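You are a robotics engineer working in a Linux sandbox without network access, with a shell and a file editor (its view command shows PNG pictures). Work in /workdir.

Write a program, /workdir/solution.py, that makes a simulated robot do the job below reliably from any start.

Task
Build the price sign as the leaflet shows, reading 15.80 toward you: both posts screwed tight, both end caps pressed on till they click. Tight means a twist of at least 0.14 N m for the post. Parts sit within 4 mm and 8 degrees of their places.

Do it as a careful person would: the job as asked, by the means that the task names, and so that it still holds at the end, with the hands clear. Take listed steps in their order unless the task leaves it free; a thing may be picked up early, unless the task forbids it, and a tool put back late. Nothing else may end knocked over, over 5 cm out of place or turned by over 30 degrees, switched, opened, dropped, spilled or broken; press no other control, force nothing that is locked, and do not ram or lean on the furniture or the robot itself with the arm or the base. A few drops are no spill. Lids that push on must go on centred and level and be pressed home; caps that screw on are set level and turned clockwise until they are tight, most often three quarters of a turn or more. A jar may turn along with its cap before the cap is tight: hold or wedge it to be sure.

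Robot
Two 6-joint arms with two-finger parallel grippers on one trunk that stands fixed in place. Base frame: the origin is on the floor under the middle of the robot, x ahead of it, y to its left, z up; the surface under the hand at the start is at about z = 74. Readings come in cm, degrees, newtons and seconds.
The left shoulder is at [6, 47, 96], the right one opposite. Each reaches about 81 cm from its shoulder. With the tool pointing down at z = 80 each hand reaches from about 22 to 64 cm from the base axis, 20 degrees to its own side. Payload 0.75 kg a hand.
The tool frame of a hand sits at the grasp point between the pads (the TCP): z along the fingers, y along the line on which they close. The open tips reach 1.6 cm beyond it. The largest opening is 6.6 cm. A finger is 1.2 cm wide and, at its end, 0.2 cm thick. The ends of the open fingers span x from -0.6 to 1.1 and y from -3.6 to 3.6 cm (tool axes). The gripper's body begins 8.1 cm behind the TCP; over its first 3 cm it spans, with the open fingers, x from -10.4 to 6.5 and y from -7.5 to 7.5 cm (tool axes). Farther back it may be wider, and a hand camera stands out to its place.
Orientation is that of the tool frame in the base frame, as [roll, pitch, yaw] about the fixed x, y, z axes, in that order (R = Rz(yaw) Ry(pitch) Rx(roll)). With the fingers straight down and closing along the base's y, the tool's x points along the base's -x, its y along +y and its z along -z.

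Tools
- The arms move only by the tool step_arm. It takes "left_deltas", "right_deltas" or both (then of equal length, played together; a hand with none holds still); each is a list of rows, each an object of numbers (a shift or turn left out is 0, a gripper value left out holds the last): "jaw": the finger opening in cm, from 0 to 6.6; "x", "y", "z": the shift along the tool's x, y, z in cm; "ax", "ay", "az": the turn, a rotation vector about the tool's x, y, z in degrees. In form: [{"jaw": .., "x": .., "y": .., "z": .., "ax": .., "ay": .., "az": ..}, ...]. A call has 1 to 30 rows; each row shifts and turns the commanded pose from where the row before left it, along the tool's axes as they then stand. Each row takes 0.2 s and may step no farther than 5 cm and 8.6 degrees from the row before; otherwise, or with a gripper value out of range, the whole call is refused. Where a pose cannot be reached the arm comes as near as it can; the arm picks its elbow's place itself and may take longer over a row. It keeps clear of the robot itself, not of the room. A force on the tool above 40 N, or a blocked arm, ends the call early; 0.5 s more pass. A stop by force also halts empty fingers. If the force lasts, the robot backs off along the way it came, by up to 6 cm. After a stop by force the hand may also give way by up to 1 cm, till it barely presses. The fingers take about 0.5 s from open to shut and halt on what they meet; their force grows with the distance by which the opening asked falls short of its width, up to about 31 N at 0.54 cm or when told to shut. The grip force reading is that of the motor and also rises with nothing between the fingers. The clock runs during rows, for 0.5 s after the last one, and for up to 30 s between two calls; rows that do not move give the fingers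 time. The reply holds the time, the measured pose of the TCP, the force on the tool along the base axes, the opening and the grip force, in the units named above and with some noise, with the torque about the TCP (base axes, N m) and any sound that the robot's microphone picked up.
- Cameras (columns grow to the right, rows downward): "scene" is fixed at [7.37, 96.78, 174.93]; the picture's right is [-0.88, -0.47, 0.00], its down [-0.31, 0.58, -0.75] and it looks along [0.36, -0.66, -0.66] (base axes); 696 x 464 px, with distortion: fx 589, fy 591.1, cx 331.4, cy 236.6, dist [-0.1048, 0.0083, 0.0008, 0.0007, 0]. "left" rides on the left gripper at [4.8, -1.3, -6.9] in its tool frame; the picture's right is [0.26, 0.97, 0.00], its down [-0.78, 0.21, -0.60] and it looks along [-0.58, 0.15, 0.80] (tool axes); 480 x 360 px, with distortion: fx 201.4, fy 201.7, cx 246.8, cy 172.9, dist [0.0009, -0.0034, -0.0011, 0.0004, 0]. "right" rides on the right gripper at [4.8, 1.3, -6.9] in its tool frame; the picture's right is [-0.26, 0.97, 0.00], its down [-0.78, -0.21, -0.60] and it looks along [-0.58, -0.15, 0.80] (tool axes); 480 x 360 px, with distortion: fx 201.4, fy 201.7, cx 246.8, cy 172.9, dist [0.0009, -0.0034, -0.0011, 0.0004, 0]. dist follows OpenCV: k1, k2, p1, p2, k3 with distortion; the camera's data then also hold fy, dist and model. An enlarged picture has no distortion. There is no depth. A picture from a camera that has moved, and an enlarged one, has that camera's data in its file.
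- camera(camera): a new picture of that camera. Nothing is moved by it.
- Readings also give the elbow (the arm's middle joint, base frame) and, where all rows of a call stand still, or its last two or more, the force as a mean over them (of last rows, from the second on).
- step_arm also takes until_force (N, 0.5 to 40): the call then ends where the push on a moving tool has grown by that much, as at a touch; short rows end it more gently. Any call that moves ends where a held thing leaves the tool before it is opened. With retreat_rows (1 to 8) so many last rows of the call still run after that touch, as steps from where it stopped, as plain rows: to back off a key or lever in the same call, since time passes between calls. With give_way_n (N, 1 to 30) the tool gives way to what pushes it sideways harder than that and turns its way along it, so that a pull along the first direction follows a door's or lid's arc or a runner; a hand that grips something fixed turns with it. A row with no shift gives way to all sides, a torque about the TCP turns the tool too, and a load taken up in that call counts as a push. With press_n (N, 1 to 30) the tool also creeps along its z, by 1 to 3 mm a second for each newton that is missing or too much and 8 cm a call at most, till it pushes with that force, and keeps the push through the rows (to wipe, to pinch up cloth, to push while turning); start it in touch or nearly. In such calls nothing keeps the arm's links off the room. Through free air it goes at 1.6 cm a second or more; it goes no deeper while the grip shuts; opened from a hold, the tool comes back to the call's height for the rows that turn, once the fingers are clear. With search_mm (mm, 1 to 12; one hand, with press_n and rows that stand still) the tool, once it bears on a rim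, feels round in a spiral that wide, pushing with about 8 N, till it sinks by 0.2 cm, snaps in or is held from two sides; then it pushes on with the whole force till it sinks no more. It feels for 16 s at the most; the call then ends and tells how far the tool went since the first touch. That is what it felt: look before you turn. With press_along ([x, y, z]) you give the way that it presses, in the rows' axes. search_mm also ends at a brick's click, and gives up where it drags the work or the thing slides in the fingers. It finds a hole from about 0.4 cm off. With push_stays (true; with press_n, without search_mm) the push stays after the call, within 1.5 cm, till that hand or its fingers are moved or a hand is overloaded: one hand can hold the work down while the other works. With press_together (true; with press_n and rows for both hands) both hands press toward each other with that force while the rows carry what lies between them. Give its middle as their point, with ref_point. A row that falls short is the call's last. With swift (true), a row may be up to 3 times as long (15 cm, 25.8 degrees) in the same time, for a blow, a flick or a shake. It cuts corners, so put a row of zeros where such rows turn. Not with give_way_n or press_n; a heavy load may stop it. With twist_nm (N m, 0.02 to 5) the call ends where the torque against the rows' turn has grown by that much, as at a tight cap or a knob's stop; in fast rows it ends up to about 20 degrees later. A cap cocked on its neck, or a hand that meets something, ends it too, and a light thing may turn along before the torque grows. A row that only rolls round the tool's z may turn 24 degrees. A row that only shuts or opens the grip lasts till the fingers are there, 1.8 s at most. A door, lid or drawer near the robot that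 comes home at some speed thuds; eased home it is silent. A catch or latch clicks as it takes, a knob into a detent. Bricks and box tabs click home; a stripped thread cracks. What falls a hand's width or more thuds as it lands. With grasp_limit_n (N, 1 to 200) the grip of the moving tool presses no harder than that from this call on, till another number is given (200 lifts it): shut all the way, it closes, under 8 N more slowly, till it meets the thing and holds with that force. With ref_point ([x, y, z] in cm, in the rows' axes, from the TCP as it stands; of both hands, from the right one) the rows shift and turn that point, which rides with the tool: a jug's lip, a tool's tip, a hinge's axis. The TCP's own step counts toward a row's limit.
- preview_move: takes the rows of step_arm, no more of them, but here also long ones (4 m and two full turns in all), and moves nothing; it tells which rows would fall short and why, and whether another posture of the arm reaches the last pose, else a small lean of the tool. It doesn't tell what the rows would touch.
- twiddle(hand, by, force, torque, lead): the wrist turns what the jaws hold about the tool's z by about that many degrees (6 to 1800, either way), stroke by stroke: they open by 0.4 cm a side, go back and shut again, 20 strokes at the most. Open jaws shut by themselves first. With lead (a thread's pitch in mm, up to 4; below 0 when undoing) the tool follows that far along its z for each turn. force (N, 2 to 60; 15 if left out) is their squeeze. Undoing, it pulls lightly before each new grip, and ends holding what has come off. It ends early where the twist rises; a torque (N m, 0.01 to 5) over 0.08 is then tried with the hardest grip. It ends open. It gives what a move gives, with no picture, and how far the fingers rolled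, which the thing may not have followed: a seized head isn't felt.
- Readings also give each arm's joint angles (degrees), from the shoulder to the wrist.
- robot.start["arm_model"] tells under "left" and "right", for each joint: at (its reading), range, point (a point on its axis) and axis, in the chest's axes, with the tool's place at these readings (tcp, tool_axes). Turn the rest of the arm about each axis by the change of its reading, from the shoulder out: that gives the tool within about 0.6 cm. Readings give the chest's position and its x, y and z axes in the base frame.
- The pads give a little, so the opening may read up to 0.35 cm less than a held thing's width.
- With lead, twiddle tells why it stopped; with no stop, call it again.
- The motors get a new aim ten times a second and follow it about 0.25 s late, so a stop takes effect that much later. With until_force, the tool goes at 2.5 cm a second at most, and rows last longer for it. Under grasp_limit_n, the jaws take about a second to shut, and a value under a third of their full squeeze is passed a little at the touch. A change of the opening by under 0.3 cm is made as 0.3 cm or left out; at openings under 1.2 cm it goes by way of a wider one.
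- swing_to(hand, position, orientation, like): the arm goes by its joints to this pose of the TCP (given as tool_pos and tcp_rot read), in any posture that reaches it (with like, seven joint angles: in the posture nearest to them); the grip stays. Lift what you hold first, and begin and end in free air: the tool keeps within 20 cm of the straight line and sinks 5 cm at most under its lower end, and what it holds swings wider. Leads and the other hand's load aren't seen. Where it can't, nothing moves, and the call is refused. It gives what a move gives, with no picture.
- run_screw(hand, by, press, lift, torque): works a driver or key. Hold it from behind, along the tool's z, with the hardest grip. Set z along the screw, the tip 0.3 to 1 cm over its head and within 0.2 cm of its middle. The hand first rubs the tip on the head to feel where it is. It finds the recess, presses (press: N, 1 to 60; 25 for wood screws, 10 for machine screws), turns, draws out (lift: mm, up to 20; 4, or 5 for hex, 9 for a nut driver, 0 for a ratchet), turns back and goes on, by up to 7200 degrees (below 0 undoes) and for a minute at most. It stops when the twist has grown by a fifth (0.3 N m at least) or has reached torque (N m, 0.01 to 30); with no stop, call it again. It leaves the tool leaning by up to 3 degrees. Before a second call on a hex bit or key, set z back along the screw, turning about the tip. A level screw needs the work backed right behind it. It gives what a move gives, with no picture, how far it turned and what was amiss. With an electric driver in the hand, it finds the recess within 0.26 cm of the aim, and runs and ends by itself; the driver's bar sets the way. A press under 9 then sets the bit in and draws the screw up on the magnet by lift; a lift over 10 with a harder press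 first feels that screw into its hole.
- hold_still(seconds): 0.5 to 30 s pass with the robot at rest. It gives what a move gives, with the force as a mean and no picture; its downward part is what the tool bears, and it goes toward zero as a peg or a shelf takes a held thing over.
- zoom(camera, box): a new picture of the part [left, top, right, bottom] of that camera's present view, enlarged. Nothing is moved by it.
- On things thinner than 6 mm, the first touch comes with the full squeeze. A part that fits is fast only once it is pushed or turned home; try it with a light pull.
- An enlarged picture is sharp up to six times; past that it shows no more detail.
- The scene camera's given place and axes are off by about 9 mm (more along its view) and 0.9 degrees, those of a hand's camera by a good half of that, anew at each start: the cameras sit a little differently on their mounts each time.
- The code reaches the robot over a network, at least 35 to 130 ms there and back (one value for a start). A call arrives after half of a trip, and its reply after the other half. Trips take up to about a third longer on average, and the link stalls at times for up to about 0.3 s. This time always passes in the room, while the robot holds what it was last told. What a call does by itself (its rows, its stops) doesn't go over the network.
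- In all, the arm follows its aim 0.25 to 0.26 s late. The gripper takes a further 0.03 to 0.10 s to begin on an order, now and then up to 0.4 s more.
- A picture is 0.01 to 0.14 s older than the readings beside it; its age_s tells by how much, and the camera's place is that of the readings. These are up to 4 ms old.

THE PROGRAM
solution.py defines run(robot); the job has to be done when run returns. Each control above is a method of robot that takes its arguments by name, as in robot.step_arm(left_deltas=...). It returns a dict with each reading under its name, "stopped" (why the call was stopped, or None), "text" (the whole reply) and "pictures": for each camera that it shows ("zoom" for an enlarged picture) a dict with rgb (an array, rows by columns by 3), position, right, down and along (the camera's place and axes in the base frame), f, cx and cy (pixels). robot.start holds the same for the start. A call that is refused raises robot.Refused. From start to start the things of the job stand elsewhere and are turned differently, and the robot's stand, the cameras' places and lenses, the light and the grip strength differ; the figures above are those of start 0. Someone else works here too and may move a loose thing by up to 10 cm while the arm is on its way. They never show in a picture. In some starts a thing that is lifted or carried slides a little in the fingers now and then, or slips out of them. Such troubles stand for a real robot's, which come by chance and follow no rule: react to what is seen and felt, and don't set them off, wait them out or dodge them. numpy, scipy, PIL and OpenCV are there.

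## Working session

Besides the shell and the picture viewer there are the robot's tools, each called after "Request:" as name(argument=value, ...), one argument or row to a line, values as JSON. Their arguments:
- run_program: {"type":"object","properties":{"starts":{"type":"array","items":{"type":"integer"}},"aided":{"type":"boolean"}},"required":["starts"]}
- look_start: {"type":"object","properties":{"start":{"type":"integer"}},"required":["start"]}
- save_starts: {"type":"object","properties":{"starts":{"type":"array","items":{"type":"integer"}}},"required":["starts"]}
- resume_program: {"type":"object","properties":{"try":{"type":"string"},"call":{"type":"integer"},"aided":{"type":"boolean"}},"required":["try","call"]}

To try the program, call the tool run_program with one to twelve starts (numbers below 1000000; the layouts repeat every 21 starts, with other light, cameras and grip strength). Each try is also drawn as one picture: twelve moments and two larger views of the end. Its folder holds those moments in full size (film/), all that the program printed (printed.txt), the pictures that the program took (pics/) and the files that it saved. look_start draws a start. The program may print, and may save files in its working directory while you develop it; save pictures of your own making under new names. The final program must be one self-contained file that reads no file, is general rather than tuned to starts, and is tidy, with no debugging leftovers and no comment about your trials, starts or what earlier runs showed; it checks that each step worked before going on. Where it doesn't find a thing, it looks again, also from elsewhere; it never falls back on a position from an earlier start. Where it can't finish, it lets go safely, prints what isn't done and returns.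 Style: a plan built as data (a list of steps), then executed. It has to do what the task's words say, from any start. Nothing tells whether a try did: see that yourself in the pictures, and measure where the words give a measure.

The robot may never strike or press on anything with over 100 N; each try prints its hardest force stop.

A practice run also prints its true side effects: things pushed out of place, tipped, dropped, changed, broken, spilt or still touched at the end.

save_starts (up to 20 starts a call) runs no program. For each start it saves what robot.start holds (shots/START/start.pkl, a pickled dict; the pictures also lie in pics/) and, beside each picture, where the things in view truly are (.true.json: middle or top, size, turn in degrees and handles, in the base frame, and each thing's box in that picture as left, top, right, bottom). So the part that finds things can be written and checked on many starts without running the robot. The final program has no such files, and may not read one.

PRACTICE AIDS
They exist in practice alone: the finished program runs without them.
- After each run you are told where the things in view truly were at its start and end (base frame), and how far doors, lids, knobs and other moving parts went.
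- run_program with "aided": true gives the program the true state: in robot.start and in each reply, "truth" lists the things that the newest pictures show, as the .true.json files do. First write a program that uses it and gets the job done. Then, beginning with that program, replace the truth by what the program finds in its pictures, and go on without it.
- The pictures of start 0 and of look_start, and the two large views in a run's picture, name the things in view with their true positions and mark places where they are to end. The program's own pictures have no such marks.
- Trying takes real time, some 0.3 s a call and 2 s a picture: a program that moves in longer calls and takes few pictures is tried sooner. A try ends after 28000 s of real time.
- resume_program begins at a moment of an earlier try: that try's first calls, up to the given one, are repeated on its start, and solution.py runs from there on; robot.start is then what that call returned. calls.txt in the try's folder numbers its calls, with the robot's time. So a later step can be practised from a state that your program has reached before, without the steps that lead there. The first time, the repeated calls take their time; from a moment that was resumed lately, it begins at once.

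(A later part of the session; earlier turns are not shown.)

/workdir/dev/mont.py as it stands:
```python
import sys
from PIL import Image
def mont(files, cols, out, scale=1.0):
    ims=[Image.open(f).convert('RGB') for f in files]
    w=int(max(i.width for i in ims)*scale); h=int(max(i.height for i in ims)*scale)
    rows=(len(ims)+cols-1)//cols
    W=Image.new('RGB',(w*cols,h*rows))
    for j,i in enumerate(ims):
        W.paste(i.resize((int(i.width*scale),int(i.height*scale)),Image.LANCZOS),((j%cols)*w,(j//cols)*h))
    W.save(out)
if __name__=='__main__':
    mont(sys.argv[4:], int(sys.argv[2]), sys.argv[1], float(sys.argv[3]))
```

```bash
cd /workdir; ls; cat src/j_skills.py
```

```text
dev
pics
runs
shots
solution.py
src
src_bak1
src_bak2
src_bak3
src_bak4
src_bak5
src_bak6
src_bak7
src_bak8
start0
from i_find import *
import contextlib
# ---------------------------------------------------------------- handling the parts

Place = namedtuple('Place', 'parent T depth rest', defaults=[0.0])
PECKS = 0.17 * np.array([(0, 0), (0, 0), (-1, 0), (1, 0), (0, 0), (0, -1), (0, 1), (-1.7, 0), (1.7, 0)])
IN_HAND, NUDGED = slack((0.1, 0.01, 0.1), (0.2, 1.5, 0.2)), slack(0.05, 0.2) * ON_TABLE


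class Lost(Trouble):
    """A part is not where it was believed to be."""

    def __init__(self, part):
        super().__init__(f'the {part.name} is not where it was')
        self.part = part


class Handler(Surveyor):
    """Picks parts up, puts them down and seats them."""

    def calibrate(self, arm):
        """Shows an arm's camera its own fingers, and known things from several sides."""
        self.park(self.other(arm))
        landmarks = sorted((body for body in (self.base, self.rack, self.frame, self.rail, self.stand) if body in self.things),
                           key=lambda body: np.linalg.norm(body.middle - arm.chain.shoulder))[:3]
        taken = []
        for body, distance in zip(itertools.cycle(landmarks), (34, 28, 24, 22, 22, 22)):
            q, lean, _ = self.vantages(arm, body.middle, distance)
            if not len(q):
                continue
            novelty = np.linalg.norm((q[:, None] - taken) * (1, 1, 1, 0.7, 0.7, 0.5), axis=2).min(1) if taken else -np.abs(q[:, 5])
            taken.append(q[np.argmax(novelty - lean)])
            self.go(arm, taken[-1], OPEN)
            if len(taken) == 1:
                for jaw in (4.0, OPEN):
                    arm.grip(jaw)
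                    fit(self.belief, self.picture(arm.camera, apply(arm.tool.world, TIP), 2 + jaw / 4, False), arm.tips, [])
            self.look(arm.camera)
            arm.margin = max(arm.margin - 1, 2)
        if len(taken) < 2:
            raise Trouble(f'the {arm.side} arm finds no place to look from')
        arm.margin = 0.0

    def confirm(self, view, part, spread, axes=None):
        """Finds a part in a view, allowing for ever larger shifts; returns how well it then agrees.

        A part that the view would hardly show is taken to agree.
        """
        before, best, kept = self.belief.save(), -1.0, None
        for k, needed in ((1, 0.0), (4, 0.55), (12, 0.68)):
            self.belief.restore(before)
            self.belief.loosen(part, k * spread, axes)
            marks = [mark for body, mark in self.take_in(view).items() if body is part or part is self.base and body.rides_on(part)]
            mark = np.mean(marks) if marks else float(kept is None)
            if kept is None or mark > max(best + 0.1, needed):
                best, kept = mark, self.belief.save()
            if best > 0.8:
                break
        self.belief.restore(kept)
        return best

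    def check_lying(self, arm, part, point=None, radius=0.0):
        view = self.picture(arm.camera, point, radius)
        spread = slack(0.1, 1.0) * ON_TABLE if part.parent is None else slack(0.02, 0.4)
        if self.confirm(view, part, spread, pose(part.middle)) < 0.45:
            raise Lost(part)
        if point is None and part in (self.base, self.frame, self.rail, *self.posts):
            self.check_ends(view, part)

    def check_ends(self, view, part):
        """Looks for a part's ends, since its sides still fit when it has been pushed along its length.

        A part that has been found anew where its ends were missed is trusted.
        """
        def ends_in(view):
            edges = Edges(view, part, self.things, 3.0, 3000)
            log('      ends', part.name, view.camera.name, (edges.crosswise & edges.outer).sum(), edges.agreement(edges.crosswise))
            return edges.agreement(edges.crosswise)

        marks = [ends_in(view)]
        if (marks[0] or 0) < 0.6:
            view = self.picture(self.scene, part.middle, 0.55 * part.shape.span + 3)
            self.take_in(view)
            marks.append(ends_in(view))
        if max((mark for mark in marks if mark is not None), default=1) < 0.35 and np.linalg.norm(part.middle - part.doubted) > 1:
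            part.doubted = part.middle
            raise Lost(part)

    def check_held(self, arm, point=None, radius=0.0, least=0.35):
        part = arm.held
        if arm.jaw < arm.grip_width - 0.3:
            raise Lost(part)
        if self.confirm(self.picture(arm.camera, point, radius), part, IN_HAND, arm.tool.world) < least:
            raise Trouble(f'the {part.name} has shifted in the fingers')

    def reach(self, part, move):
        """Brings the open fingers round a part."""
        arm = move.arm

        def tool(back):
            return part.world @ move.tool @ pose(back * move.away)

        self.park(self.other(arm))
        self.go(arm, arm.solve(tool(BACK_OFF)), move.opening)
        self.check_lying(arm, part)
        arm.glide(tool(1.8))
        self.check_lying(arm, part, tool(0)[:3, 3], 5)
        arm.glide(tool(0))
        arm.settle(tool(0), 0.12, 0.12)

    def pick(self, part, move):
        """Takes a part and lifts it."""
        arm = move.arm
        if arm.held is part:
            return
        self.reach(part, move)
        skew = apart(move.tool, move.square)[1]
        wedged = skew > 1 and part.parent is not None
        arm.grip(0, grasp_limit_n=8 if wedged else 200)
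        log('   jaw', arm.jaw, move.width, 'lean', angle(arm.tool.world[:3, 2], -Z), 'skew', skew, 'q', arm.q.round(), 'at', move.tool[:3, 3])
        if not -0.45 < arm.jaw - move.width < 0.25 + skew / 20:
            self.withdraw(arm, move.opening)
            raise Lost(part)
        arm.held, arm.grip_width, arm.troubles, part.carried = part, min(arm.jaw, move.width), 0, True
        self.belief.attach(part, arm.tool)
        part.T = part.T @ move.tool @ inv(move.square)
        self.belief.loosen(part, slack((0.03 + skew / 100, 0.3, 0.03 + skew / 100), (4, 0.5 + skew / 10, 4)), arm.tool.world)
        self.belief.constrain(part, arm.tool, arm.tool.world @ inv(move.square), arm.tool.world,
                              slack((np.inf, 0.03, np.inf), (0.5, np.inf, 0.5)))
        if wedged:
            self.ease_out(arm)
        else:
            arm.glide(pose(RISE * Z) @ arm.tool.world)
        self.check_held(arm)

    @staticmethod
    def ease_out(arm):
        """Draws a part that is pinched askew out of its slot.

        A firm grip would jam it in the slot, and a light one would lose it as it swings free. So the grip
        is light until the part is nearly out, while the hand follows the lean that the slot allows it.
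        """
        start, lean = arm.tool.world, arm.held.world[:3, 2] * (1, 1, 0)
        for goal, step in ((1.15, 0.25), (RISE, 0.8)):
            for _ in range(25):
                rise = arm.tool.at[2] - start[2, 3]
                if rise > goal:
                    break
                with contextlib.suppress(Trouble):
                    arm.nudge(pose((rise + step) * Z + 2 * np.clip(rise + step - 0.7, 0, 1.5) * lean) @ start)
                log('      ease', arm.tool.at - start[:3, 3], arm.jaw, arm.force)
            arm.grip(0, grasp_limit_n=200)
        if arm.tool.at[2] - start[2, 3] < 2.5:
            raise Trouble(f'the {arm.held.name} sticks in its slot')

    def withdraw(self, arm, opening):
        """Opens the fingers and draws them back, or straight up where that leaves more room."""
        arm.grip(min(opening, OPEN))
        ways = [way for way in (arm.tool.world @ pose(-BACK_OFF * Z), pose(BACK_OFF * Z) @ arm.tool.world)
                if joint_room(arm.line(way)).min() > -4]
        if ways:
            arm.glide(max(ways, key=lambda way: min(self.clearance(arm, arm.line(way), arm.jaw, hand=arm.outline).min(), 0)))

    def let_go(self, arm, T, parent, spread):
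        """Leaves the held part, which is to come to rest at T, and looks at it."""
        part, arm.held = arm.held, None
        self.belief.attach(part, parent)
        self.belief.loosen(part, slack(0.3, 3))
        self.belief.constrain(part, parent, T, pose(part.middle), spread)
        self.withdraw(arm, arm.grip_width + GAP + 0.2)
        self.check_lying(arm, part)

    def bring_over(self, arm, goal, height):
        """Takes the held part to so high over its goal, which is a function; returns the tool's pose by height."""
        def above(h):
            return pose(h * Z) @ goal() @ inv(arm.held.T)

        if joint_room(arm.solve(np.array([above(RISE), above(0)]))).min() < -3:
            raise Trouble(f'the {arm.held.name} cannot be brought there as it is held')
        self.go(arm, arm.solve(above(RISE + 0.5)))
        self.check_held(arm)
        arm.glide(above(height))
        return above

    def recover(self, trouble):
        """After trouble: sees what the hands still hold, and gets them clear of what they may touch.

        A part that keeps giving trouble is set down to be taken anew, but not the card, which would fall flat.
        """
        if isinstance(trouble, Lost):
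            self.lose(trouble.part)
        for arm in self.arms:
            arm.anchor()
            if arm.held is not None:
                arm.grip(0, grasp_limit_n=200)
                if arm.jaw < arm.grip_width - 0.3:
                    self.lose(arm.held)
            if self.clearance(arm, arm.q, arm.jaw, self.load_of(arm))[0] < 1:
                if arm.held is None:
                    self.withdraw(arm, arm.jaw + 1)
                elif joint_room(arm.line(pose(RISE * Z) @ arm.tool.world)).min() > -4:
                    arm.glide(pose(RISE * Z) @ arm.tool.world)
            arm.troubles += 1
            if arm.held not in (None, self.card) and arm.troubles > 2:
                self.set_down(arm)

    def put(self, arm, spot):
        """Sets the held part down on the table."""
        above = self.bring_over(arm, lambda: spot, 1.0)
        self.check_held(arm)
        arm.glide(above(0.3))
        arm.settle(above(0.3), 0.2, 0.3)
        arm.glide(above(-0.3))
        spot = pose((arm.held.middle - apply(spot, arm.held.shape.middle)) * (1, 1, 0)) @ spot
        self.let_go(arm, spot, None, slack((0.3, 0.3, 0.005), (0.05, 0.05, 5)))

    def set_down(self, arm):
        """Lowers what a hand holds onto a free spot until it touches, and leaves it there to be found anew."""
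        part, start = arm.held, grasps_now(self, arm.held)
        spots, passing, _ = free_spots(self, part, [], 300)
        for spot in spots[np.argsort(passing + np.linalg.norm(spots[:, :3, 3] - part.at, axis=1) / 20)]:
            move = best_move(self, part.kind, start, grasps_at(self, part, spot))
            T = spot @ move.spin @ inv(part.T)
            if move.cost < 8 and joint_room(arm.solve(np.array([T, pose(7 * Z) @ T]))).min() > 0:
                self.go(arm, arm.solve(pose(7 * Z) @ T))
                arm.sink(T, 6)
                self.lose(part)
                return self.withdraw(arm, OPEN)
        raise Trouble(f'there is no room to set the {part.name} down')

    def stand_clear(self):
        """Empties the hands and takes them away from the table."""
        for arm in self.arms:
            if arm.held is not None:
                self.set_down(arm)
        for arm in self.arms:
            self.park(arm)

    def watch(self, arm, place):
        """Has the other hand's camera look from the side at where the held part meets its place."""
        helper, part, goal = self.other(arm), arm.held, place.parent.world @ place.T
        along = goal[:3, 0] * np.sign(goal[:3, 0] @ (helper.chain.shoulder - goal[:3, 3]))
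        point = goal[:3, 3] + place.depth * Z + max(part.shape.high[0] - 2.5, 0) * along
        q, _, sights = self.vantages(helper, point, 19)
        if not len(q):
            return
        costs = 50 * np.abs(sights @ along) - angle(sights, -Z).clip(0, 70) + self.random.uniform(0, 15, len(q))
        costs[self.clearance(helper, q, OPEN) < 2.5] = np.inf
        if np.isfinite(costs.min()):
            self.go(helper, q[costs.argmin()], OPEN)
            self.belief.loosen(arm.tool, slack(0.12, 0.3))
            self.belief.loosen(place.parent, slack(0.04, 0.1) * ON_TABLE)
            self.look(helper.camera)
            self.confirm(self.picture(helper.camera, point, 6), part, IN_HAND, arm.tool.world)
            log('   watched from', sights[costs.argmin()], 'tool play', twist(arm.tool.T) * [1, 1, 1, 57, 57, 57])
            self.park(helper)

    def lower(self, arm, place, spin):
        """Guides the held part into its place; where it catches, it is lifted, looked at anew and tried a little aside."""
        part = arm.held

        def goal():
            return place.parent.world @ place.T @ spin

        above = self.bring_over(arm, goal, place.depth + 1.0)
        mouth, span = goal()[:3, 3] + place.depth * Z, part.shape.span
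        for k, peck in enumerate(PECKS):
            aside = pose(place.parent.world[:3, :2] @ peck)
            if not peck.any():
                self.confirm(self.picture(arm.camera), self.base, NUDGED)
                if k:
                    self.watch(arm, place)
                self.look(self.scene, mouth, 5 + span / 2)
                self.check_held(arm, mouth, 4 + span / 4)
                arm.settle(above(place.depth + 0.7), 0.1, 0.25, 2)
            self.check_held(arm, mouth, 4 + span / 4)
            arm.settle(aside @ above(place.depth + 0.3), 0.06, 0.2, 4)
            arm.sink(aside @ above(place.rest - 0.1), 6)
            self.check_held(arm, least=0)
            height = part.at[2] - goal()[2, 3]
            log('   at', twist(inv(place.parent.world @ place.T) @ part.world @ inv(spin)) * [1, 1, 1, 57, 57, 57], arm.force)
            if height < max(0.7 * place.rest + 0.3 * place.depth, place.depth - 0.9):
                return
            arm.glide(pose((place.depth + 0.9 - height) * Z) @ arm.tool.world)
        raise Trouble(f'the {part.name} does not go into its place')


# ---------------------------------------------------------------- drawing the base within reach

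WORK = pose((36, 3.5, TABLE)) @ turn(Z, -90)
FRICTION, FRICTION_RADIUS, STUD_OPENING = 20.0, 10.0, 1.9
ASKEW = 1 + (STUD_X / FRICTION_RADIUS) ** 2  # how much more readily a stud yields across the base than along it


def towed(T, stud, shift):
    """The poses through which the base slides when one of its studs is drawn along a straight line."""
    poses, count = [T], int(np.linalg.norm(shift) / 0.7) + 1
    for _ in range(count):
        along, across = (shift @ poses[-1][:3, :2]) / (1, ASKEW) / count
        half = turn(Z, np.degrees(stud[0] * across / FRICTION_RADIUS ** 2) / 2)
        poses.append(poses[-1] @ half @ pose((along, across, 0)) @ half)
    return poses


def towing_force(T, shift):
    """The force on a stud that makes it move along a shift, with the base at T."""
    way = T[:3, :2] @ (shift @ T[:3, :2] / (1, ASKEW))
    return FRICTION * way / np.sqrt(way @ shift)


def stud_grips(point, way):
    """Tool poses that pinch a stud at a point so that a pad, and not friction, draws it that way; and their costs."""
    off, flip, slope, tilt = np.array(list(itertools.product((0, -12, 12, -24, 24), (0, 180), (0, -12, 12, -24, 24),
                                                             range(-50, 60, 10))), float).T
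    R = turn(Z, np.degrees(np.arctan2(way[1], way[0])) + off + flip - 90) @ turn(X, slope) @ turn(Y, tilt) @ DOWN
    lift = 0.15 + 1.0 * np.abs(R[:, 2, 1]) + 0.55 * np.abs(R[:, 2, 0])
    tips = point + lift[:, None] * Z + 0.5 * R[:, :3, 2] * (1, 1, 0)
    riding_up = (-R[:, :3, 1] @ unit(way) * R[:, 2, 1]).clip(0)
    return pose(tips) @ R @ pose(-TIP), (off / 16) ** 2 + (slope / 13) ** 2 + (tilt / 35) ** 2 + 5 * riding_up


def next_pull(cell, base, failed):
    """The pull on a stud that takes the base nearest to where the work is done: arm, stud, tool pose and shift."""
    table, goal = cell.table, apply(WORK, STUDS)
    room = np.minimum(table.from_outlines(cell.outlines(base)), table.from_edge)
    least = min(1.5, table.at(room, apply(base.world, BASE.skin)).min())

    def miss(T):
        return np.linalg.norm(apply(T, STUDS) - goal) + 0.25 * max(apart(T, WORK)[1] - 25, 0)

    options = []
    for (stud, target), swerve, share in itertools.product(zip(STUDS, goal), (0, -20, 20, -45, 45), (1, 0.75, 0.5, 0.3, 0.15)):
        shift = apply(turn(Z, swerve), target - apply(base.world, stud))
        shift *= share * min(1, 14 / np.linalg.norm(shift))
        poses = towed(base.world, stud, shift)
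        if miss(poses[-1]) < miss(base.world) - 0.3 and min(table.at(room, apply(T, BASE.skin)).min() for T in poses) >= least:
            options.append((miss(poses[-1]), stud, shift))
    best = (np.inf, None)
    for left, stud, shift in sorted(options, key=lambda option: option[0]):
        tools, costs = stud_grips(apply(base.world, stud), towing_force(base.world, shift))
        path = np.array([pose(s * shift) @ tools for s in np.linspace(0, 1, 6)] + [tools @ pose(-BACK_OFF * Z)])
        for arm in cell.arms if left < best[0] else ():
            q = arm.solve(path)
            room_left = joint_room(q).min(0)
            outward = unit(shift) @ unit((tools[0, :3, 3] - arm.chain.shoulder) * (1, 1, 0))
            effort = 5 * max(outward + 0.3, 0) + 5 * failed.count((arm, stud[0]))
            total = np.where(room_left > 0, left + effort + 1.5 * costs + 6 / (room_left.clip(0) + 1.5) + 6 * (45 / q[0, :, 2]) ** 2, np.inf)
            for k in np.argsort(total)[:25]:
                if total[k] < best[0] and cell.clearance(arm, q[:, k], STUD_OPENING, skip=[base, *cell.other(arm).bodies]).min() > 0.6:
                    best = (total[k], (arm, stud, tools[k], shift))
    if best[1] is None:
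        raise Trouble('no way is found to draw the base nearer')
    return best[1]
```

```bash
cd /workdir; rm -f /tmp/m.png; python3 dev/mont.py /tmp/m.png 2 1.3 runs/053_start333/v/033.jpg runs/053_start333/v/034.jpg runs/053_start333/v/035.jpg runs/053_start333/v/036.jpg; ls runs/053_start333 | head -30
```

```text
calls.txt
film
film.png
log.txt
pics
printed.txt
s1.pkl
s2.pkl
s3.pkl
s4.pkl
s5.pkl
s6.pkl
s7.pkl
solution.py
v
```

View /tmp/m.png

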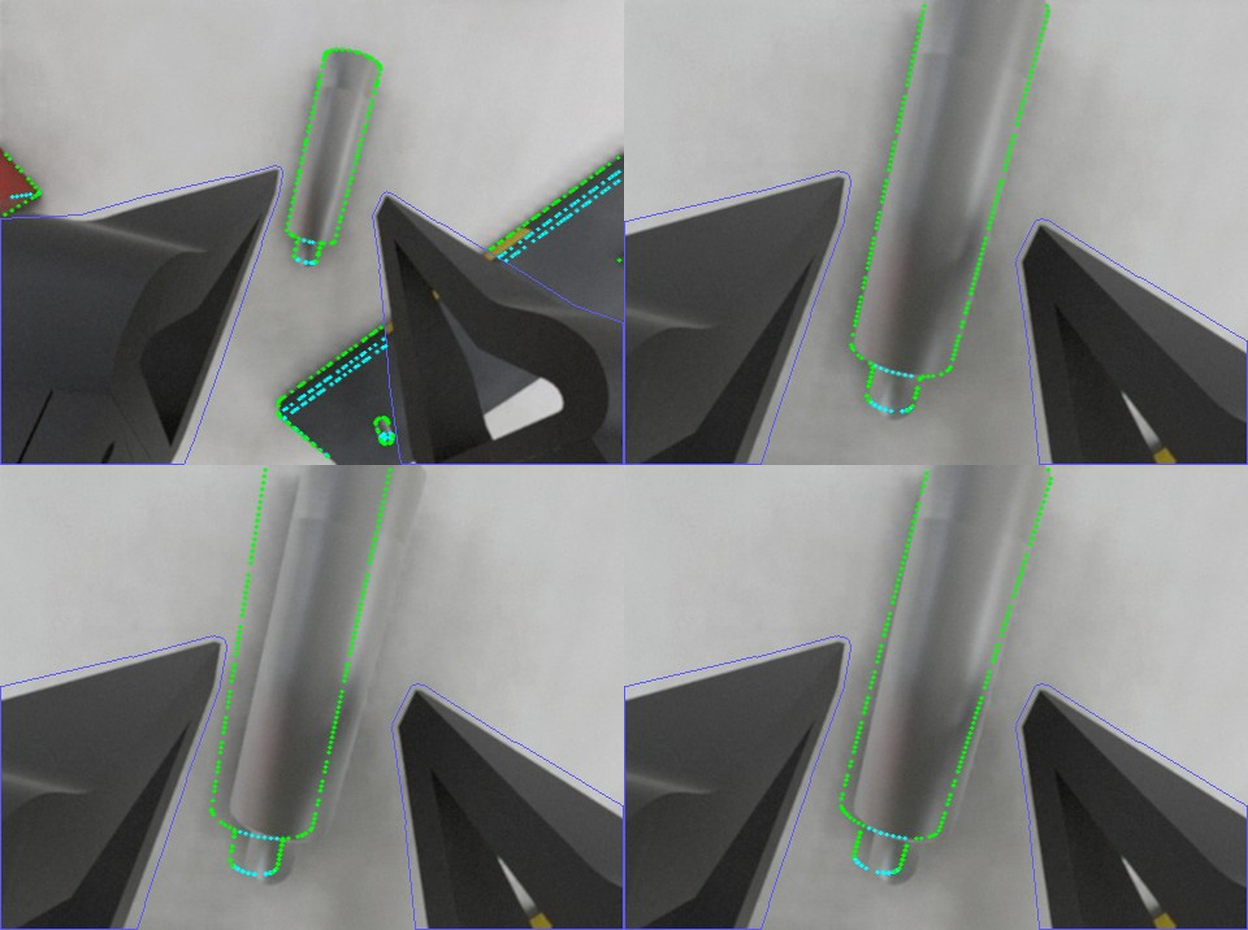

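```bash
cd /workdir; cat src/e_vision.py; sed -n 1,173p src/b_shapes.py
```

```text
from d_belief import *
# ---------------------------------------------------------------- fitting models to pictures

LIGHT = ('white', 'printed')


def likeness(colour, c):
    """How much colours, given against the table's, look like a part's: from 0 to 1."""
    r, g, b = c[..., 0], c[..., 1], c[..., 2]
    top = np.maximum(np.maximum(r, g), b) + 0.02
    if colour == 'red':
        return soft((r - np.maximum(g, b)) / top, 0.22, 0.45)
    if colour == 'yellow':
        return soft((np.minimum(r, g) - b) / top, 0.2, 0.4) * soft(g / top, 0.45, 0.6)
    vivid = 1 - np.minimum(np.minimum(r, g), b) / top
    plain = np.maximum(1 - soft(vivid, 0.3, 0.5), 1 - soft(top, 0.15, 0.25))
    if colour == 'glossy black':  # it mirrors the colours beside it
        return np.maximum(plain * (1 - soft(top, 0.42, 0.62)), 1 - soft(top, 0.35, 0.55))
    if colour == 'black':
        return plain * (1 - soft(top, 0.42, 0.62))
    if colour == 'grey':
        return plain * (1 - soft(top, 0.65, 0.85))
    return plain


def table_colour(rgb):
    c = rgb[::4, ::4].reshape(-1, 3).astype(np.float32)
    c = c[c.min(1) > 0.6 * c.max(1)]
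    if len(c) < 50:
        return np.full(3, 170.0, np.float32)
    light = c.sum(1)
    return np.median(c[light >= 0.8 * np.percentile(light, 90)], axis=0)


class View:
    """A picture without distortion, its colours against the table's, and the node of its camera."""

    def __init__(self, colours, f, centre, camera, blind=None):
        self.raw, self.f, self.centre, self.camera = colours, f, np.asarray(centre), camera
        self.colours = cv2.GaussianBlur(colours, (0, 0), 0.7)
        self.h, self.w = colours.shape[:2]
        self.blind = np.zeros((self.h, self.w), np.uint8) if blind is None else blind

    def scaled(self, k):
        if k >= 1:
            return self
        small, blind = (cv2.resize(m, None, fx=k, fy=k, interpolation=cv2.INTER_AREA) for m in (self.raw, self.blind))
        return View(small, self.f * k, (self.centre + 0.5) * k - 0.5, self.camera, blind)

    def project(self, P):
        C = apply(inv(self.camera.world), P)
        return self.f * C[..., :2] / np.maximum(C[..., 2:], 0.3) + self.centre, C[..., 2]

    def rays(self, uv):
        d = (np.asarray(uv, float) - self.centre) / self.f
        return np.concatenate([d, np.ones(d.shape[:-1] + (1,))], -1) @ self.camera.world[:3, :3].T

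    def on_level(self, uv, z):
        d, c = self.rays(uv), self.camera.at
        return c + d * (z - c[2]) / np.minimum(d[..., 2:], -1e-3)

    def sample(self, uv):
        uv = uv.astype(np.float32)
        return cv2.remap(self.colours, uv[..., 0], uv[..., 1], cv2.INTER_LINEAR, borderMode=cv2.BORDER_REPLICATE)

    def open_at(self, uv, margin=3):
        ok = (uv > margin).all(-1) & (uv[..., 0] < self.w - 1 - margin) & (uv[..., 1] < self.h - 1 - margin)
        ij = np.where(ok[..., None], uv, 0).round().astype(int)
        return ok & (self.blind[ij[..., 1], ij[..., 0]] == 0)

    def shows(self, body):
        uv, z = self.project(apply(body.world, body.shape.box))
        return z.max() > 1 and (uv.max(0) > 0).all() and (uv.min(0) < (self.w, self.h)).all()

    def paint(self, mask, shape, T, grow=0.0, origin=(0, 0)):
        """Fills a body's silhouette, grown by so many cm, into a mask."""
        for hull in shape.hulls:
            uv, z = self.project(apply(T, hull))
            if z.max() > 0.3:
                outline = cv2.convexHull(((uv - origin).clip(-2e4, 2e4) * 8).astype(np.int32))
                cv2.fillConvexPoly(mask, outline, 255, cv2.LINE_8, 3)
                if grow:
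                    cv2.polylines(mask, [outline], True, 255, int(2 * grow * self.f / max(z.mean(), 6)) + 2, cv2.LINE_8, 3)
        return mask

    def colour_map(self, colour):
        if colour == 'printed':
            grey = self.colours.min(2)
            paper = cv2.morphologyEx(grey, cv2.MORPH_CLOSE, np.ones((int(self.f / 45) | 1,) * 2))
            ink = soft(1 - grey / (paper + 0.01), 0.07, 0.14) * soft(paper, 0.5, 0.7)
            return cv2.morphologyEx(ink, cv2.MORPH_CLOSE, cv2.getStructuringElement(cv2.MORPH_ELLIPSE, (int(self.f / 13) | 1,) * 2))
        m = likeness(colour, self.colours)
        return m * (1 - soft(self.colours.mean(2), 0.6, 0.95)) if colour == 'metal' else m


class Edges:
    """The points of a body's edges that a view should show, about gap pixels apart."""

    def __init__(self, view, body, others, gap=4.0, most=300):
        self.view, self.body = view, body
        W, eye = body.world, view.camera.at
        S = body.shape.seen_from(apply(inv(W), eye))
        P = apply(W, S[:, :3])
        uv, z = view.project(P)
        tangent, outward = (view.project(P + 0.02 * S[:, k:k + 3] @ W[:3, :3].T)[0] - uv for k in (3, 6))
        n = unit(tangent[:, ::-1] * (1, -1))
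        n *= np.sign((outward * n).sum(1) + 1e-9)[:, None]
        keep = np.flatnonzero(view.open_at(uv) & (z > 1.5) & (np.linalg.norm(tangent, axis=1) * z / view.f > 0.004))
        cells = np.c_[np.floor(uv[keep] / gap), np.round(n[keep] * 1.2), S[keep, 9]] @ (1, 1e3, 1e6, 1e7, 1e8)
        keep = keep[np.unique(cells, return_index=True)[1]]
        keep = keep[::len(keep) // (3 * most) + 1]
        free, nearest, alike = np.ones(len(keep), bool), np.full(len(keep), np.inf), np.zeros(len(keep), bool)
        beside = view.rays(uv[keep] + 2.5 * n[keep]) * z[keep, None]
        for other in {body, *others} if len(keep) else ():
            back = inv(other.world)
            rays = np.vstack([P[keep] - eye, beside]) @ back[:3, :3].T
            direct, past = other.shape.first_hit(apply(back, eye), rays, 0.015).reshape(2, -1)
            free &= (direct > 1) & ((other is body) | (past > 1 - 0.3 / z[keep]))
            alike[past < nearest] = other.shape.colour == body.shape.colour
            nearest = np.minimum(nearest, past)
        stride = free.sum() // most + 1
        keep, self.outer = keep[free][::stride], ((S[keep, 9] > 0) & ~alike)[free][::stride]
        self.local, self.uv, self.n, self.depth = S[keep, :3], uv[keep], n[keep], z[keep]
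        self.crosswise = np.abs(S[keep, 3:6] @ body.shape.length) < 0.5

    def peaks(self, reach):
        """The best few edges in the picture along each normal: their offsets in pixels, and their weights."""
        view, colour, outer = self.view, self.body.shape.colour, self.outer[:, None]
        uv = self.uv[:, None] + np.arange(-reach - 3, reach + 4)[:, None] * self.n[:, None]
        lines = [view.sample(uv + k * (self.n[:, None, ::-1] * (-1, 1))) for k in (-1.5, 0, 1.5)]
        c = sum(lines) / 3
        step = np.linalg.norm(c[:, 4:-2] - c[:, 2:-4], axis=2)
        across = np.linalg.norm((lines[2] - lines[0])[:, 3:-3], axis=2) * 2 / 3
        strength = step / np.sqrt(3) / (0.25 + c[:, 3:-3].mean(2))
        like = likeness(colour if colour in ('red', 'yellow') else 'plain', c)
        if colour == 'glossy black':
            like = np.maximum(like, likeness(colour, c))
        within, without = like[:, :-6], like[:, 6:]
        if colour in ('metal', *LIGHT):
            fits = within * np.where(outer, 1.0, 0.5 * without)
        elif colour in ('black', 'glossy black', 'grey'):
            darker = soft(c[:, 6:].max(2) / (c[:, :-6].max(2) + 0.01), 0.95, 1.3)
            fits = within * np.where(outer, darker, 0.4 * without * (1 - soft(c[:, 6:].max(2), 0.65, 0.85)))
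        else:
            fits = within * np.where(outer, 1 - 0.85 * without, 0.5 * without)
        good = (fits * soft(step / (across + 1e-3), 1.0, 2.5) * view.open_at(uv[:, 3:-3], 1)
                * soft(strength, 0.02, 0.1 if colour in ('metal', *LIGHT) else 0.16))
        a, b, c = strength[:, :-2], strength[:, 1:-1], strength[:, 2:]
        weight = np.where((b > a) & (b >= c), good[:, 1:-1], 0)
        where = (np.arange(1 - reach, reach) + 0.5 * (a - c) / np.minimum(a - 2 * b + c, -1e-6)).clip(-reach, reach)
        best = np.argsort(-weight * (1 - 0.3 * np.abs(where) / reach), axis=1)[:, :4]
        return np.take_along_axis(where, best, 1), np.take_along_axis(weight, best, 1)

    def rates(self, n):
        """How far the points have moved along directions n, and how that changes with a twist of the body."""
        view = self.view
        P = apply(self.body.world, self.local)
        uv, z = view.project(P)
        g = np.c_[n * view.f, -(n * (uv - view.centre)).sum(1)] / z[:, None] @ view.camera.world[:3, :3].T
        return ((uv - self.uv) * n).sum(1), np.c_[g, np.cross(P, g)]

    def agreement(self, among=True):
        """The share of the outline that lies on an edge in the picture; None where too little of it shows."""
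        chosen = self.outer & among
        if chosen.sum() < 8:
            return None
        where, weight = self.peaks(4)
        close = np.abs(where) < 1.2 + 0.03 * self.view.f / self.depth[:, None]
        share = np.minimum(2 * (weight * close).max(1), 1)[chosen].mean()
        return float(share ** 0.6 if self.body.shape.colour == 'metal' else share)  # metal mirrors what is beside it


def rough_alignment(belief, view, bodies, others):
    """Searches the likeliest errors for the best overlay; returns them and the pixels they may still be off by."""
    sets = [e for e in (Edges(view, body, others, 5.0, 100) for body in bodies) if e.outer.sum() > 3]
    if not sets:
        return np.zeros(len(belief.cov)), 4.0
    eye = belief.rates(view.camera)
    J = np.concatenate([np.stack([e.rates(np.tile(d, (len(e.n), 1)))[1][e.outer] for d in np.eye(2)], 1)
                        @ (belief.rates(e.body) - eye) for e in sets])
    values, vectors = np.linalg.eigh(belief.cov)
    root = vectors * np.sqrt(values.clip(0))
    _, sizes, modes = np.linalg.svd(J.reshape(-1, len(root)) @ root, full_matrices=False)
    sizes, modes = sizes[:6] / np.sqrt(len(J)), root @ modes[:6].T
    if sizes[0] < 2.5:
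        return np.zeros(len(root)), max(3.5 * sizes[0], 4.0)
    step = 2.5
    while np.prod(2 * np.round(3 * sizes / step) + 1) > 5000:
        step *= 1.15
    ticks = [np.arange(-n, n + 1) * step / (size + 1e-9) for size, n in zip(sizes, np.round(3 * sizes / step))]
    grid = np.array(list(itertools.product(*ticks)))
    k, moves, start = min(1.0, 2.0 / step), J @ modes, 0
    small, score = view.scaled(k), np.zeros(len(grid))
    seen = cv2.erode((small.blind == 0).astype(np.uint8), np.ones((3, 3)))
    for colour, group in itertools.groupby(sets, lambda e: e.body.shape.colour):
        uv, n = np.concatenate([np.stack([e.uv, e.n])[:, e.outer] for e in group], 1)
        at = ((uv + 0.5 + np.einsum('pdm,gm->gpd', moves[start:start + len(uv)], grid)) * k - 0.5).astype(np.float32)
        m = cv2.GaussianBlur(6 * small.raw.min(2) if colour in LIGHT else small.colour_map(colour), (0, 0), 1.0)
        gx, gy = (cv2.remap(cv2.Sobel(m, cv2.CV_32F, 1 - a, a) * seen / 2, at, None, cv2.INTER_LINEAR) for a in (0, 1))
        rise, along = n[:, 0] * gx + n[:, 1] * gy, np.abs(n[:, 0] * gy - n[:, 1] * gx)
        score += np.clip(np.abs(rise) - 3 * along if colour in LIGHT else -rise - along, 0, 0.8).sum(1)
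        start += len(uv)
    return modes @ grid[np.argmax((score + 0.01) * np.exp(-0.015 * (grid ** 2).sum(1)))], 2.2 * step


def fit(belief, view, bodies, others, search=True):
    """Corrects the belief so that the bodies lie on the picture's edges; returns how well each of them does."""
    x, reach = rough_alignment(belief, view, bodies, others) if search else (np.zeros(len(belief.cov)), 4.0)
    belief.correct(x)
    reaches = [reach]
    while reaches[-1] > 4.5 or len(reaches) < 2:
        reaches.append(max(reaches[-1] / 2, 4))
    for reach in reaches:
        small = view.scaled(9 / reach)
        reach = int(min(reach, 9) + 0.5)
        sets = [e for e in (Edges(small, body, others) for body in bodies) if len(e.uv) > 3]
        found = [e.peaks(reach) for e in sets]
        eye = belief.rates(view.camera)
        links = [belief.rates(e.body) - eye for e in sets]
        for width in np.geomspace(reach / 2, max(reach / 5, 0.8), 4):
            A, b = np.zeros_like(belief.cov), np.zeros(len(x))
            for e, (where, weight), D in zip(sets, found, links):
                now, J = e.rates(e.n)
                gap = where - now[:, None]
                w = weight * np.exp(-0.5 * (gap / width) ** 2)
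                total = w.sum(1)
                miss = (w * gap).sum(1) / (total + 1e-9)
                noise = 0.2 + 0.4 * width ** 2 + (0.025 * small.f / e.depth) ** 2
                w = total / (total + 0.3) * np.where(e.outer, 1.0, 0.5) / noise / (1 + len(now) / 30)
                A += D.T @ (J.T @ (J * w[:, None])) @ D
                b += D.T @ (J.T @ (w * miss))
            cov = np.linalg.solve(np.eye(len(x)) + belief.cov @ A, belief.cov)
            step = cov @ (b + A @ x) - x
            belief.correct(step)
            x = x + step
    belief.cov = (cov + cov.T) / 2
    marks = {body: Edges(view, body, others).agreement() for body in bodies}
    return {body: mark for body, mark in marks.items() if mark is not None}
from a_geometry import *
# ---------------------------------------------------------------- shapes

def slab(length, width, z0, z1, x=0.0, y=0.0, taper=0.0):
    """A block; its top is drawn in by taper, or its underside if that is negative."""
    return [(x - length / 2 + d, x + length / 2 - d, y - width / 2 + d, y + width / 2 - d, z)
            for z, d in ((z0, max(-taper, 0)), (z1, max(taper, 0)))]


def pocket(length, width, wall, z0, z1, x=0.0, y=0.0):
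    return ([slab(length + 2 * wall, wall, z0, z1, x, y + s * (width + wall) / 2) for s in (-1, 1)]
            + [slab(wall, width, z0, z1, x + s * (length + wall) / 2, y) for s in (-1, 1)])


class Shape:
    """A body of one colour, made of blocks, turned pieces and the rims of holes.

    A block lies between two level rectangles (x0, x1, y0, y1, z), a turned piece is (x, y, [(z, radius), ...])
    and a hole is (x, y, z, radius, +1 or -1 for the side it opens to). Bulk, if given, is a coarser list of
    blocks for collision checks.
    """

    def __init__(self, colour, blocks=(), lathes=(), holes=(), bulk=None, step=0.2):
        self.colour, self.lathes = colour, lathes
        self.rods = np.array([(x, y, z0, z1, (r0 + r1) / 2) for x, y, outline in lathes
                              for (z0, r0), (z1, r1) in zip(outline, outline[1:]) if z1 > z0]).reshape(-1, 5)
        corners = [self.corners(block) for block in blocks]
        self.planes = np.array([self.faces(c) for c in corners]).reshape(-1, 6, 4)
        rings = [[self.ring(x, y, z, r, 20) for z, r in outline] for x, y, outline in lathes]
        self.hulls = [c.reshape(8, 3) for c in corners] + [np.vstack(pair) for r in rings for pair in zip(r, r[1:])]
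        points = np.vstack(self.hulls)
        self.low, self.high = points.min(0), points.max(0)
        self.middle, self.span = (self.low + self.high) / 2, np.linalg.norm(self.high - self.low)
        self.length = np.eye(3)[np.argmax(self.high - self.low)]
        self.box = np.array(list(itertools.product(*zip(self.low, self.high))))
        solid = [self.corners(block).reshape(8, 3) for block in bulk or blocks]
        self.solids = np.array([np.r_[(c.min(0) + c.max(0)) / 2, np.ptp(c, axis=0) / 2, 0] for c in solid]
                               + [(x, y, (z0 + z1) / 2, 0, 0, (z1 - z0) / 2, r) for x, y, z0, z1, r in self.rods])
        self.edges = self.trace(corners, holes, step)
        skin = np.vstack([self.edges[:, :3]] + [self.ring(x, y, z, r, 12) for x, y, z0, z1, r in self.rods
                                                for z in np.arange(z0 + 1, z1, 1.0)])
        self.skin, self.footing = (skin[np.unique(np.round(skin / size), axis=0, return_index=True)[1]] for size in (0.9, 2.2))

    @staticmethod
    def corners(block):
        return np.array([[[(r[i], r[2 + j], r[4]) for r in block] for j in (0, 1)] for i in (0, 1)], float)

    @staticmethod
    def ring(x, y, z, r, count):
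        a = np.linspace(0, 2 * np.pi, count, endpoint=False)
        return np.c_[x + r * np.cos(a), y + r * np.sin(a), np.full(count, z)]

    @staticmethod
    def faces(c):
        planes = []
        for axis, side in itertools.product(range(3), (0, 1)):
            f = c.take(side, axis)
            n = unit(np.cross(f[1, 1] - f[0, 0], f[1, 0] - f[0, 1]))
            n *= np.sign(n @ (f.mean((0, 1)) - c.mean((0, 1, 2))))
            planes.append(np.r_[n, n @ f[0, 0]])
        return planes

    def trace(self, corners, holes, step):
        """Points on the edges: place, tangent, the normals of the two faces, and whether the edge is a crease."""
        straight, curved = [], []
        for c, planes in zip(corners, self.planes):
            for k, si, sj in itertools.product(range(3), (0, 1), (0, 1)):
                i, j = [a for a in range(3) if a != k]
                a, b = np.moveaxis(c, k, 2)[si, sj]
                n = max(2, int(np.linalg.norm(b - a) / step))
                rest = np.r_[unit(b - a), planes[2 * i + si, :3], planes[2 * j + sj, :3]]
                straight += [np.r_[a + (b - a) * (m + 0.5) / n, rest] for m in range(n)]
        for x, y, outline in self.lathes:
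            closed = [(outline[0][0], 0), *outline, (outline[-1][0], 0)]
            for (z0, r0), (z, r), (z1, r1) in zip(closed, closed[1:], closed[2:]):
                for u in self.ring(0, 0, 0, 1, max(16, int(r * 9 / step))):
                    curved.append(np.r_[(x, y, z) + r * u, np.cross(Z, u),
                                        unit(u * (z - z0) - Z * (r - r0)), unit(u * (z1 - z) - Z * (r1 - r))])
        E = np.array(straight + curved)
        around = [self.inside(E[:, :3] + 0.02 * (a * E[:, 6:9] + b * E[:, 9:])) for a, b in ((1, -1), (-1, 1), (1, 1))]
        filled = np.sum(around, axis=0)
        real = (filled == 2) | np.where(np.arange(len(E)) < len(straight), filled == 0, ~around[2])
        rims = [np.r_[(x, y, z) + r * u, np.cross(Z, u), s * Z, s * Z, 2]
                for x, y, z, r, s in holes for u in self.ring(0, 0, 0, 1, 24)]
        return np.vstack([np.c_[E, filled == 2][real]] + rims)

    def inside(self, P):
        hit = (np.einsum('pi,bfi->pbf', P, self.planes[..., :3]) < self.planes[..., 3]).all(2).any(1)
        for x, y, z0, z1, r in self.rods:
            hit |= (np.hypot(P[:, 0] - x, P[:, 1] - y) < r) & (P[:, 2] > z0) & (P[:, 2] < z1)
        return hit

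    def distance(self, P):
        """Signed distance of points from the body's bulk."""
        d = np.abs(P[:, None] - self.solids[:, :3]) - self.solids[:, 3:6]
        flat = (np.linalg.norm(np.maximum(d[..., :2], 0), axis=2) + np.minimum(d[..., :2].max(2), 0) - self.solids[:, 6])
        d = np.stack([flat, d[..., 2]])
        return (np.linalg.norm(np.maximum(d, 0), axis=0) + np.minimum(d.max(0), 0)).min(1)

    def first_hit(self, c, D, shrink=0.0):
        """For rays c + t D: the least t at which they meet the body."""
        D = np.where(np.abs(D) < 1e-9, 1e-9, D)
        a, b = (self.low - c) / D, (self.high - c) / D
        near = np.minimum(a, b).max(1) < np.maximum(a, b).min(1)
        out, D = np.full(len(D), np.inf), D[near]
        if not len(D):
            return out
        normals = self.planes[..., :3].reshape(-1, 3)
        rate = (D @ normals.T + 1e-12).reshape(len(D), -1, 6)
        t = (self.planes[..., 3] - shrink - self.planes[..., :3] @ c) / rate
        spans = [(np.where(rate < 0, t, -np.inf).max(2), np.where(rate > 0, t, np.inf).min(2))]
        for x, y, z0, z1, r in self.rods:
            o = c[:2] - (x, y)
            A, B = (D[:, :2] ** 2).sum(1), D[:, :2] @ o
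            s = np.sqrt(np.maximum(B * B - A * (o @ o - (r - 2 * shrink) ** 2), 0))
            a, b = (z0 + shrink - c[2]) / D[:, 2], (z1 - shrink - c[2]) / D[:, 2]
            spans.append((np.maximum((-B - s) / A, np.minimum(a, b))[:, None],
                          np.minimum((-B + s) / A, np.maximum(a, b))[:, None]))
        enter, leave = (np.hstack(ends) for ends in zip(*spans))
        out[near] = np.where((enter < leave) & (enter > 0), enter, np.inf).min(1)
        return out

    def seen_from(self, c):
        """The edge points that face a camera at c: place, tangent, outward direction, whether on the outline."""
        E = self.edges
        to = unit(c - E[:, :3])
        f1, f2 = (to * E[:, 6:9]).sum(1), (to * E[:, 9:12]).sum(1)
        outline = (np.minimum(f1, f2) < 0) & (E[:, 12] == 0)
        out = [np.c_[E[:, :6], E[:, 6:9] + E[:, 9:12], outline][(np.maximum(f1, f2) > 0.05) | (E[:, 12] == 1)]]
        for x, y, profile in self.lathes:
            far, bearing = np.hypot(c[0] - x, c[1] - y) + 1e-6, np.arctan2(c[1] - y, c[0] - x)
            for (z0, r0), (z1, r1) in zip(profile, profile[1:]):
                k = (r0 + (r1 - r0) / (z1 - z0) * (c[2] - z0)) / far if z1 - z0 > 0.15 else 1
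                for a in (bearing + np.arccos(k), bearing - np.arccos(k)) if abs(k) < 1 else ():
                    u = np.array([np.cos(a), np.sin(a), 0])
                    p0, p1 = (x, y, z0) + r0 * u, (x, y, z1) + r1 * u
                    n = max(2, int((z1 - z0) / 0.12))
                    places = p0 + (np.arange(n)[:, None] + 0.5) / n * (p1 - p0)
                    out.append(np.c_[places, np.tile(np.r_[unit(p1 - p0), u, 1], (n, 1))])
        return np.vstack(out)


# A part's own axes: x along the reading direction, z up, the origin in the middle of its underside.
STUD_X, PIN_X = 9.0, 13.7
BASE_TOP, POST_TOP, BEAM_TOP, POCKET_TOP, UPRIGHT_TOP, RAIL_TOP = 1.4, 8.0, 2.2, 3.6, 8.5, 1.4
RACK_SLOTS = [(x, y) for y in (-3.5, 3.5) for x in (-8.1, -2.7, 2.7, 8.1)]
SLOT_X = [-6.45 + 4.3 * i for i in range(5)]
RACK_TOP, STAND_TOP = 0.5, 0.4
STUDS = np.array([(s * STUD_X, 0, BASE_TOP) for s in (-1, 1)])

BASE = Shape('black', [slab(27, 10, 0, 0.25, taper=-0.25), slab(27, 10, 0.25, 1.15), slab(27, 10, 1.15, BASE_TOP, taper=0.25)])
STUD = Shape('metal', lathes=[(0, 0, [(0, 0.4), (0.95, 0.4), (1.1, 0.28)])], step=0.1)
SPIGOT = Shape('metal', lathes=[(0, 0, [(POST_TOP, 0.6), (9.3, 0.6), (9.6, 0.4)])])
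POST = Shape('metal', lathes=[(0, 0, [(0, 1.25), (POST_TOP, 1.25), *SPIGOT.lathes[0][2]])], holes=[(0, 0, 0, 0.45, -1)])
CAP = Shape('glossy black', lathes=[(0, 0, [(0, 1.1), (1.8, 1.1), (2.2, 0.65)])], step=0.12)
TILE = Shape('yellow', [slab(3.6, 1.0, 0, 6.2)])
CARD = Shape('white', [slab(18, 0.5, 0, 7.5)])
FLASH = Shape('yellow', [slab(6, 0.04, 0, 7.5, -6, -0.26)])
STAND = Shape('grey', [slab(15, 3.6, 0, STAND_TOP)] + [slab(11, 0.6, STAND_TOP, 2.0, y=s * 0.65) for s in (-1, 1)])
RACK = Shape('grey', [slab(23.2, 10.8, 0, RACK_TOP)]
             + [b for x, y in RACK_SLOTS for b in pocket(3.8, 1.2, 0.25, RACK_TOP, 1.7, x, y)],
             bulk=[slab(23.2, 10.8, 0, RACK_TOP)] + [slab(20.6, 1.7, 0, 1.7, y=y) for y in (-3.5, 3.5)], step=0.3)
FRAME = Shape('red', [slab(29, 2.8, 0, BEAM_TOP), slab(4.0, 1.0, BEAM_TOP, 8.35, -10.8)]
              + [slab(1.3, 2.4, BEAM_TOP, UPRIGHT_TOP, s * PIN_X) for s in (-1, 1)]
              + [slab(21.5, 0.22, BEAM_TOP, POCKET_TOP, SLOT_X[2], s * 0.74) for s in (-1, 1)]
              + [slab(0.55, 1.26, BEAM_TOP, POCKET_TOP, x + 2.15) for x in SLOT_X[:4]]
              + [slab(0.2, 1.26, BEAM_TOP, POCKET_TOP, SLOT_X[2] + s * 10.65) for s in (-1, 1)],
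              lathes=[(s * PIN_X, 0, [(UPRIGHT_TOP, 0.4), (10.7, 0.4), (11.1, 0.22)]) for s in (-1, 1)])
RAIL = Shape('red', [slab(29.4, 2.8, 0, RAIL_TOP)] + pocket(18.25, 0.7, 0.25, RAIL_TOP, 2.8),
             holes=[(s * PIN_X, 0, RAIL_TOP, 0.47, 1) for s in (-1, 1)])
LEAFLET = Shape('printed', [((-21, 21, 0, 0.4, 0), (-21, 21, 15.1, 15.5, 26.3))], step=0.5,
                bulk=[slab(42, 19 - y, 0, (y + 1.5) * 1.74, y=(19 + y) / 2) for y in np.arange(0, 15, 1.5)])
EASEL = Shape('grey', [((-21, 21, 0, 19, 0), (-21, 21, 15.1, 15.5, 26.3))], step=5)
```

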